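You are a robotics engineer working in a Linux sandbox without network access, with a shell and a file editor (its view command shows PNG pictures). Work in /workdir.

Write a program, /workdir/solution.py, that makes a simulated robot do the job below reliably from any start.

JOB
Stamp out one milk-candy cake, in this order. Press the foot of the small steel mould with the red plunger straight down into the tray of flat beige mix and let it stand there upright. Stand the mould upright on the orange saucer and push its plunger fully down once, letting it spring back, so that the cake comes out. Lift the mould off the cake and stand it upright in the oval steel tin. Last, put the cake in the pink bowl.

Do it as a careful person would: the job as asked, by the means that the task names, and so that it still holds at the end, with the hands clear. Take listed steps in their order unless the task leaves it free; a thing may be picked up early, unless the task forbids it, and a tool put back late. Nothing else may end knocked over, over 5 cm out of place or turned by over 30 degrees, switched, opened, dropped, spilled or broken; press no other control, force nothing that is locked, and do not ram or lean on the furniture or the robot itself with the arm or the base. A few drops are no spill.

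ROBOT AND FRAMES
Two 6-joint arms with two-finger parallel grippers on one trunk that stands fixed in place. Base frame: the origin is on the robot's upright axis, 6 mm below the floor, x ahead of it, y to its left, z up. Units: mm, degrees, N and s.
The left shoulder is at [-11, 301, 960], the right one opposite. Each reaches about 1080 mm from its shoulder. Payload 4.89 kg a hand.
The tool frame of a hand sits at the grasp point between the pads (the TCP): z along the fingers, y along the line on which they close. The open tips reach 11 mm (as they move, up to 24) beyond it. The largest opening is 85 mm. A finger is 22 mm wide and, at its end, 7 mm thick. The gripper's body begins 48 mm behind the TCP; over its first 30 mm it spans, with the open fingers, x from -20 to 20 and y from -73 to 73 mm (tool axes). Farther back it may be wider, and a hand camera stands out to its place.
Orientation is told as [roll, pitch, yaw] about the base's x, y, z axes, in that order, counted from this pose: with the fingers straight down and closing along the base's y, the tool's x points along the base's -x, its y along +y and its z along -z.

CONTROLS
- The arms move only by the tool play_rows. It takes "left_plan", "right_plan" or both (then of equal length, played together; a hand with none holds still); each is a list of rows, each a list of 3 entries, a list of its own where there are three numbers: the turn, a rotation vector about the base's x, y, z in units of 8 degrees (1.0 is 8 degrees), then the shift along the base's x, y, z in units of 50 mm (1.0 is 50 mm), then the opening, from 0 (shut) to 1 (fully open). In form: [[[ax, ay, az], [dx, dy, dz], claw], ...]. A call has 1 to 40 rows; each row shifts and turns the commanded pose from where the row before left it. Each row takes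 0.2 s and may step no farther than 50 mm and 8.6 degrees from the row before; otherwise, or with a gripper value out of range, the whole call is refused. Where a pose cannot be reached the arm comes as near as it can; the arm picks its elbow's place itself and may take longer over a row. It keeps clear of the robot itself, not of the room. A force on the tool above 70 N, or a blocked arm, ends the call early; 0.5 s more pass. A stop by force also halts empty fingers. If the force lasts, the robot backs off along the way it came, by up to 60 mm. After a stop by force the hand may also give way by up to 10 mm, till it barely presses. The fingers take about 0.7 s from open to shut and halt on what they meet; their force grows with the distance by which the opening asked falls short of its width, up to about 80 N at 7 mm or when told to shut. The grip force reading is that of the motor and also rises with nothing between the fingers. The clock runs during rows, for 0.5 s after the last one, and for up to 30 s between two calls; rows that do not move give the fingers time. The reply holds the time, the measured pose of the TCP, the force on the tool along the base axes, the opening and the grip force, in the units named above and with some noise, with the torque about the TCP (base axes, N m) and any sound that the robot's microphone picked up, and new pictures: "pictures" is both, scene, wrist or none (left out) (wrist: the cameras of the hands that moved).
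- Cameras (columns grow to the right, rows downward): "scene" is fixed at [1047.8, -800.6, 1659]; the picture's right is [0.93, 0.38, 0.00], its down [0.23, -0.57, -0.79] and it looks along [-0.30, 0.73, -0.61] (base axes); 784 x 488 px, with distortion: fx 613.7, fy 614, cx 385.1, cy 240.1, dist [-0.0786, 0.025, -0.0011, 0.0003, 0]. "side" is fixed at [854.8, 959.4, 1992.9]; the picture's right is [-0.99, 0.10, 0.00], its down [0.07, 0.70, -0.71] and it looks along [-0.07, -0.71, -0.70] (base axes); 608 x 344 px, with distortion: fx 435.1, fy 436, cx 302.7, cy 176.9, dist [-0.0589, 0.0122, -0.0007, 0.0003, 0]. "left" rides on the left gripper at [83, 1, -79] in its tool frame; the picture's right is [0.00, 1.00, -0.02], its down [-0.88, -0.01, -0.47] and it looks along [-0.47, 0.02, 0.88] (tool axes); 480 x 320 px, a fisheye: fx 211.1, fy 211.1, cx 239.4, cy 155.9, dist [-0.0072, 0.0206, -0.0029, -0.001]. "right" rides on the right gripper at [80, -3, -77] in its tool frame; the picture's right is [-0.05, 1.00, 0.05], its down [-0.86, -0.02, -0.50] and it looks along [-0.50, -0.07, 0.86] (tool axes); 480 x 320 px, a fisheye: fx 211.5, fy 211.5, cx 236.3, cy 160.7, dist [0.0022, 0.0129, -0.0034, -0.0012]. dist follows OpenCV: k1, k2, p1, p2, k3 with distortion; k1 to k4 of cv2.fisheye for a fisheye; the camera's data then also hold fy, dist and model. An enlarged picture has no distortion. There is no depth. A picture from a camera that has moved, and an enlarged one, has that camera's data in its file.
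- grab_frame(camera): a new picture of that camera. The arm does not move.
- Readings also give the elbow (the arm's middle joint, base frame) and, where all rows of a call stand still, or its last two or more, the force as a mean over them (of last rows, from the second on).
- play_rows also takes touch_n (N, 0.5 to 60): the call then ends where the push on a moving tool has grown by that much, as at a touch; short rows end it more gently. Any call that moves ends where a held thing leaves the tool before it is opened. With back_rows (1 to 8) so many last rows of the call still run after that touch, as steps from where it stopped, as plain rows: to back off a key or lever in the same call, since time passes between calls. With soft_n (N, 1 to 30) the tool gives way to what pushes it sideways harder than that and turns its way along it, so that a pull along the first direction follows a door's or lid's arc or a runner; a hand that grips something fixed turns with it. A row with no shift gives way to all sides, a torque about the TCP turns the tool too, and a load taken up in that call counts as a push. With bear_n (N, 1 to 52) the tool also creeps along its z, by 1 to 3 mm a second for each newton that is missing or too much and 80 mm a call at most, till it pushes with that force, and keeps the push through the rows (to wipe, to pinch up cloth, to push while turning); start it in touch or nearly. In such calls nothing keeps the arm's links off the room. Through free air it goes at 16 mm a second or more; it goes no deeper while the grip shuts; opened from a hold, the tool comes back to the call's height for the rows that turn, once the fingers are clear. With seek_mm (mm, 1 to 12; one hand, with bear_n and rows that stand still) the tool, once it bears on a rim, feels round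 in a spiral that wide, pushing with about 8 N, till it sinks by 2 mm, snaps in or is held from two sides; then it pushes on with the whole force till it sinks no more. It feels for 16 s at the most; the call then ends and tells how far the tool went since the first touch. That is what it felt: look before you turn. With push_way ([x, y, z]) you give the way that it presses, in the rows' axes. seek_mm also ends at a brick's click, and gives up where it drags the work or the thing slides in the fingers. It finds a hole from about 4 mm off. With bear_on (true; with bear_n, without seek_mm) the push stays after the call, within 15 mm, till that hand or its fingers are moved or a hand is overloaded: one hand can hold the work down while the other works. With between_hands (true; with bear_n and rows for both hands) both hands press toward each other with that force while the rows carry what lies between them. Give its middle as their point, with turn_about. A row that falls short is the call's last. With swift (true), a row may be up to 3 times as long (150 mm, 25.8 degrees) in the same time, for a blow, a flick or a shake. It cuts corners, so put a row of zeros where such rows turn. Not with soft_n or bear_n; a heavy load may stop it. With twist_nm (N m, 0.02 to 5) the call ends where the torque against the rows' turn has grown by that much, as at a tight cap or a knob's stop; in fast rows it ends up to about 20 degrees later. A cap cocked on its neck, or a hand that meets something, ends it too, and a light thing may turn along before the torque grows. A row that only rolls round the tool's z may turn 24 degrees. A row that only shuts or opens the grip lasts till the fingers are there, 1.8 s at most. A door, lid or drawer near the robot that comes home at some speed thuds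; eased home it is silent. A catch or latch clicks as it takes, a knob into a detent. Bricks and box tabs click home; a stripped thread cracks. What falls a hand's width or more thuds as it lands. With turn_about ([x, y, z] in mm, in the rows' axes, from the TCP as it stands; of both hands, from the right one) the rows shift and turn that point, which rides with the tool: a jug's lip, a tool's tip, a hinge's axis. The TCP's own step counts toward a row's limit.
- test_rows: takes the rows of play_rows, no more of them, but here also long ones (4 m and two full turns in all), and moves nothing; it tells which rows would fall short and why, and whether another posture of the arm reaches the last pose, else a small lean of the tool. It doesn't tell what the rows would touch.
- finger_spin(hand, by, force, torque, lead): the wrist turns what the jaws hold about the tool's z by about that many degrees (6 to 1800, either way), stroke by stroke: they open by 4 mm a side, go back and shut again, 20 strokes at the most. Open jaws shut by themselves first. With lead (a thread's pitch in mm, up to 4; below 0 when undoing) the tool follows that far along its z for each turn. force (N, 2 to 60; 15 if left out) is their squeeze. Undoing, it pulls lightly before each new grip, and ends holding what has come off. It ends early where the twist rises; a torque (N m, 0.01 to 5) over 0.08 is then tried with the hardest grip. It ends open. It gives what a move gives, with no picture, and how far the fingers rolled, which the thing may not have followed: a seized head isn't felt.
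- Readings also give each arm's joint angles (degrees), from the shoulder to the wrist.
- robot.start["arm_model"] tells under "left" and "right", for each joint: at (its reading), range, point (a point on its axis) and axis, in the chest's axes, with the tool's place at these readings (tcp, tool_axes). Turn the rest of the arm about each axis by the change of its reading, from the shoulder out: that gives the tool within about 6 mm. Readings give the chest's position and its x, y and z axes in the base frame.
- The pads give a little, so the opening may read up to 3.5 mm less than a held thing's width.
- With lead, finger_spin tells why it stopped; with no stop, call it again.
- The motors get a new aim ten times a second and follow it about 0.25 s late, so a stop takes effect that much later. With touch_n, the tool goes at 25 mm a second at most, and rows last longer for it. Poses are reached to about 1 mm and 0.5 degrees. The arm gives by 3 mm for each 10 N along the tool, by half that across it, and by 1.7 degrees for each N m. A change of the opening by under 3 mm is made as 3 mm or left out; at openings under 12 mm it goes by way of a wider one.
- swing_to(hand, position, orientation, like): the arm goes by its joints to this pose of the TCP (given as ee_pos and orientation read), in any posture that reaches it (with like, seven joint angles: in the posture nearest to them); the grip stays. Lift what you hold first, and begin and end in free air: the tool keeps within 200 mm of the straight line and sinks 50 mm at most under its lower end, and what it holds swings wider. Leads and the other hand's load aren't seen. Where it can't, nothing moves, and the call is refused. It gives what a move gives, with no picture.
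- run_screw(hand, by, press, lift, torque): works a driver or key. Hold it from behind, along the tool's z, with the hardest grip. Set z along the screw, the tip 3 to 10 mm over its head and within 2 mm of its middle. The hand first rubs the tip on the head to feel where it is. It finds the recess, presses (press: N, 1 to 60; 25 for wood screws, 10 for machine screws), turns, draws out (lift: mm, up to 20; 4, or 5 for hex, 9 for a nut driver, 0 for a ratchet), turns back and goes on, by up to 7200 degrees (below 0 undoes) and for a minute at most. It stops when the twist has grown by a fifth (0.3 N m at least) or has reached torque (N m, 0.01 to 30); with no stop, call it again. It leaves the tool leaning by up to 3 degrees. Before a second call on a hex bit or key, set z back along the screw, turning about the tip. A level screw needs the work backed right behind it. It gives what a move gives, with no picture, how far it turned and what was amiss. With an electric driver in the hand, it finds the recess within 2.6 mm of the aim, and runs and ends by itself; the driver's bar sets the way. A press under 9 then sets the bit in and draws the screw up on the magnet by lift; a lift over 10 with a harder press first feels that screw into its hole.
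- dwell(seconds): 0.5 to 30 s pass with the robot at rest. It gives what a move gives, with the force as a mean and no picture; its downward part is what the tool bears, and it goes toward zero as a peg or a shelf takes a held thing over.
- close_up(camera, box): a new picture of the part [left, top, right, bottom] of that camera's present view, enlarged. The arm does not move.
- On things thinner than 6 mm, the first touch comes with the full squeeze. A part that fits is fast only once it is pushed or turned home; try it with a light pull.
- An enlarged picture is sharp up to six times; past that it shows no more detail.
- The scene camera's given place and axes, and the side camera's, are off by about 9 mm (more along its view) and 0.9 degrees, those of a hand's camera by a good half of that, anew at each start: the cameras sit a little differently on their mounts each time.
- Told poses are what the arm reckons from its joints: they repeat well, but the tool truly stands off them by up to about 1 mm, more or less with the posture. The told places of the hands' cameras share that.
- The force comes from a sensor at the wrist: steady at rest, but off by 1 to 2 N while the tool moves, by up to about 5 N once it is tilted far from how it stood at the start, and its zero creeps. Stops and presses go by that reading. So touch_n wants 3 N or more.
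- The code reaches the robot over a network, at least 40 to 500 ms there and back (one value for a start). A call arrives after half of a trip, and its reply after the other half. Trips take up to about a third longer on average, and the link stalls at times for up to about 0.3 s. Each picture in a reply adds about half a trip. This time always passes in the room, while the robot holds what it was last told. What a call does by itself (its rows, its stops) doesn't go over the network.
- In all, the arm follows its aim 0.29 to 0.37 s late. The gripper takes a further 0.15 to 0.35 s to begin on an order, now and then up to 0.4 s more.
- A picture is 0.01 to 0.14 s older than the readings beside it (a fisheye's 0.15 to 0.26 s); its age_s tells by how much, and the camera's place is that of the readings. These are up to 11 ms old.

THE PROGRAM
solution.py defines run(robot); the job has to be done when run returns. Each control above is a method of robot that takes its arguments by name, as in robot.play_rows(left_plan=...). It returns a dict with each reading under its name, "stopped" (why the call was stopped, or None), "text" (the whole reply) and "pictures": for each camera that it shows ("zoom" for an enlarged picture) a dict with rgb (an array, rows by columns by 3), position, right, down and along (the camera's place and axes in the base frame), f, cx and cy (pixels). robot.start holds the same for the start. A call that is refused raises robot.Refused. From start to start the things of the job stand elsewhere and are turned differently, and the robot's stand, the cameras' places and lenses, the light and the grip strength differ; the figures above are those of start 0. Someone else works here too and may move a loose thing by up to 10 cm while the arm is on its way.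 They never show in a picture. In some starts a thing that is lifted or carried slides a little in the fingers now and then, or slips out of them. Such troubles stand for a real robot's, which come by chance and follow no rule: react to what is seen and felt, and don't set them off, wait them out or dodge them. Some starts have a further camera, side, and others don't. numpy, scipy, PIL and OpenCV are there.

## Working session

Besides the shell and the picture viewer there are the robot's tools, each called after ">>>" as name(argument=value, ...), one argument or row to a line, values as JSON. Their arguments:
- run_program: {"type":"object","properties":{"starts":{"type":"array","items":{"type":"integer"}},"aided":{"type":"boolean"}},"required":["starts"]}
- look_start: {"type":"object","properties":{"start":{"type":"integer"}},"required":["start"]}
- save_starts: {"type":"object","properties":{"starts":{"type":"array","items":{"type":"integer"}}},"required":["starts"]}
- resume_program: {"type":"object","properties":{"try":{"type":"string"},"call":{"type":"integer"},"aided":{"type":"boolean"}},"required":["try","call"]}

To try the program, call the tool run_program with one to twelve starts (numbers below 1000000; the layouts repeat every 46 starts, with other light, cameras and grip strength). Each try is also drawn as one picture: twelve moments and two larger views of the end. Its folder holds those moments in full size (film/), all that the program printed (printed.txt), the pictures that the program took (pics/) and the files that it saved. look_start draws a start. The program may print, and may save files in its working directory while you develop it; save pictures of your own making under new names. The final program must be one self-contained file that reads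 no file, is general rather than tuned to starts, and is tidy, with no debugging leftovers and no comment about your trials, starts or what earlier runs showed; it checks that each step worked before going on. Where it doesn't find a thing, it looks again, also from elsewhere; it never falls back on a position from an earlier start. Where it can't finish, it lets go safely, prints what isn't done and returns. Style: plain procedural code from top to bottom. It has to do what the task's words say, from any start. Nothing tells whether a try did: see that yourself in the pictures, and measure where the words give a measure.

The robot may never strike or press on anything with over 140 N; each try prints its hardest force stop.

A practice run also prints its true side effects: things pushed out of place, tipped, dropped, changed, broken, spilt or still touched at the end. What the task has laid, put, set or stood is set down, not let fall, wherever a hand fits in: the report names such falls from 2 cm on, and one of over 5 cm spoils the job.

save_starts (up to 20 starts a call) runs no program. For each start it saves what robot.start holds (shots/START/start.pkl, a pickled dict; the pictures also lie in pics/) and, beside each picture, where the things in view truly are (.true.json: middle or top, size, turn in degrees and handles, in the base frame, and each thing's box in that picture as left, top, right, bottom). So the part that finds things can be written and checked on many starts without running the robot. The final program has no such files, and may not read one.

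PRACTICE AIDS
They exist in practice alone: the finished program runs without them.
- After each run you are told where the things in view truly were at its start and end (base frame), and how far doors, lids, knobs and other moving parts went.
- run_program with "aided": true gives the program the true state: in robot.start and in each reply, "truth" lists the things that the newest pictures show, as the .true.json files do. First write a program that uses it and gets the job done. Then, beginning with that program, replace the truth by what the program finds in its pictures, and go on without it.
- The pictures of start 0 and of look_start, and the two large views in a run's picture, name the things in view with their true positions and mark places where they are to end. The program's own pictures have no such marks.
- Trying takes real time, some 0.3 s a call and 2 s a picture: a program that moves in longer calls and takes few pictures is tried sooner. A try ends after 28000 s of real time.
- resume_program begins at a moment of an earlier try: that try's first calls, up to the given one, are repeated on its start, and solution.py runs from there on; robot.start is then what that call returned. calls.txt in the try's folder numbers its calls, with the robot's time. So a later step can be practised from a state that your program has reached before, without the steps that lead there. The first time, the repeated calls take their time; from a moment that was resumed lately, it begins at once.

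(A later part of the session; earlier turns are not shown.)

View /tmp/m.png

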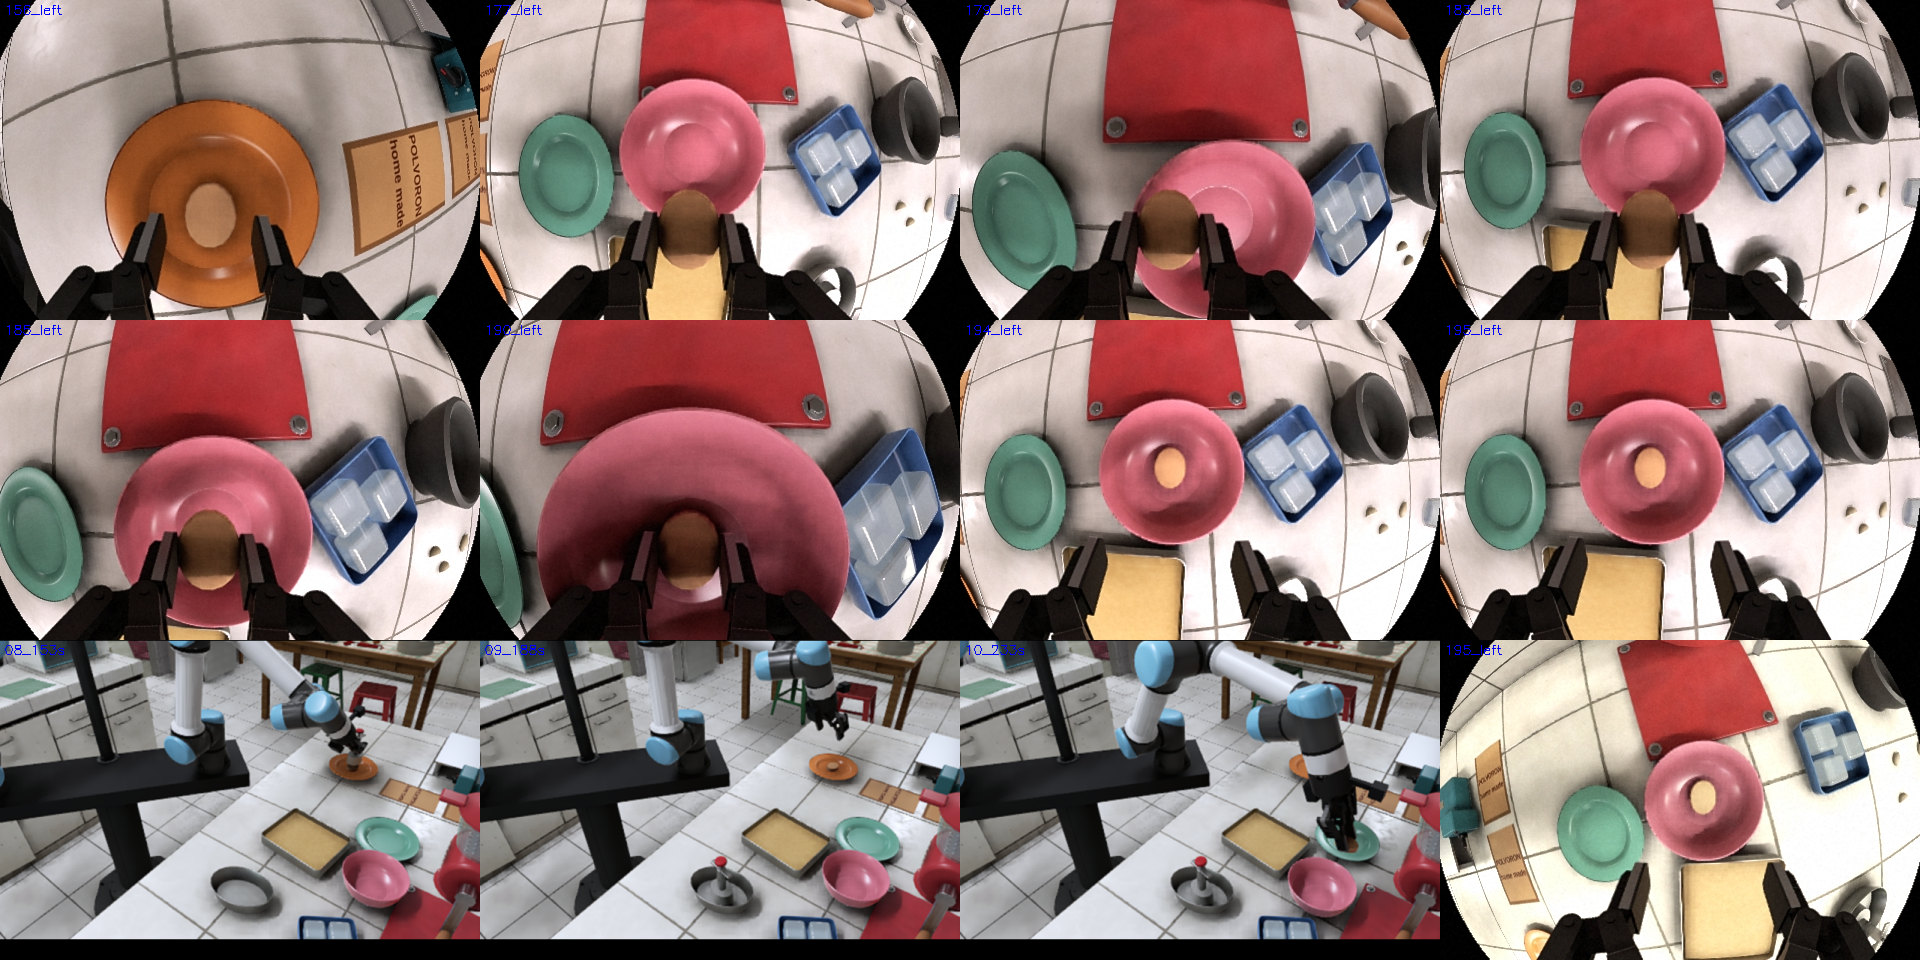

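View /workdir/runs/032_start301/film.png

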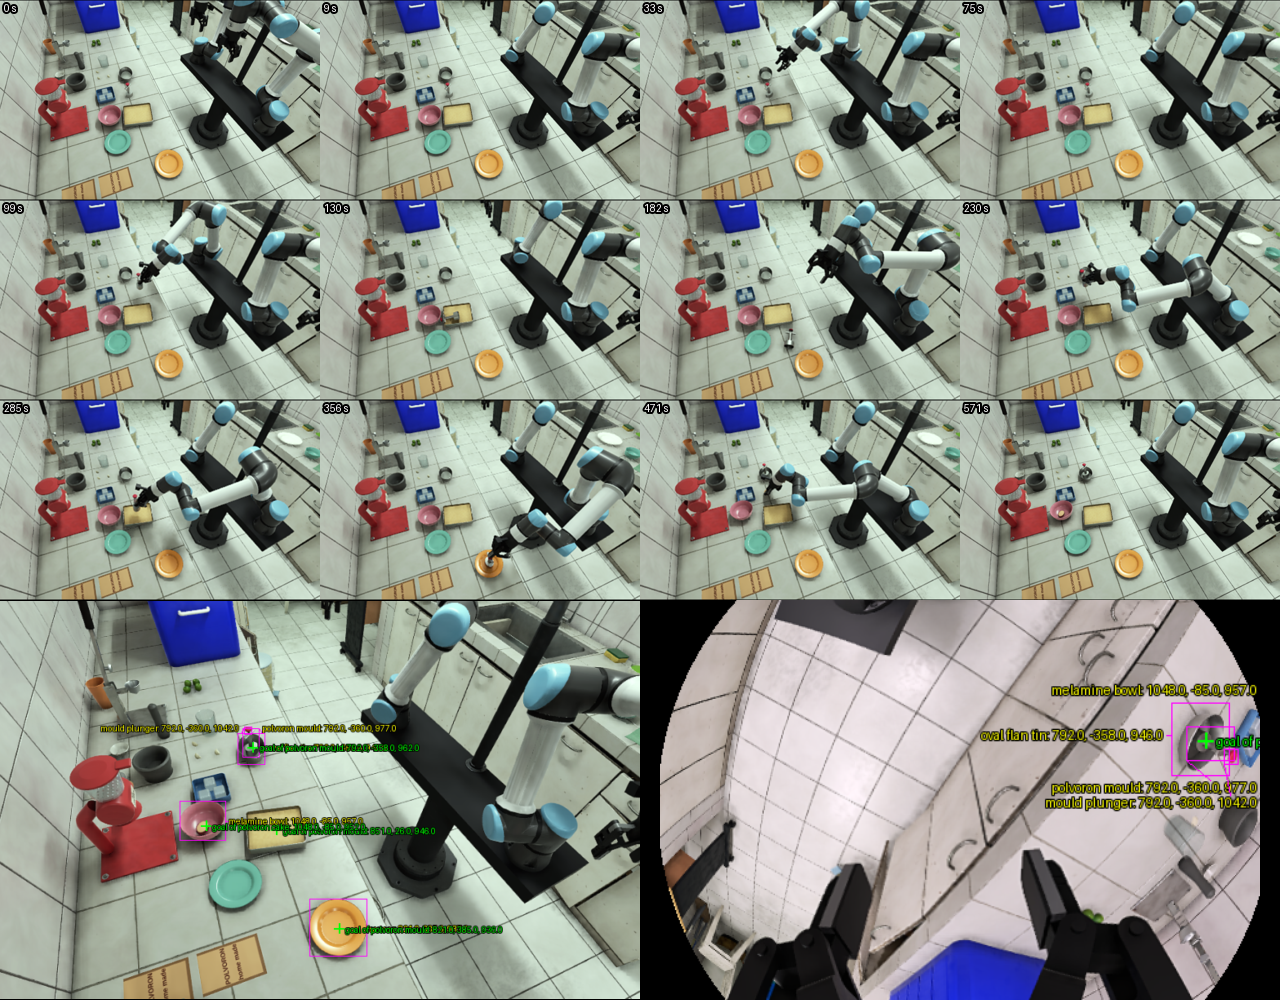

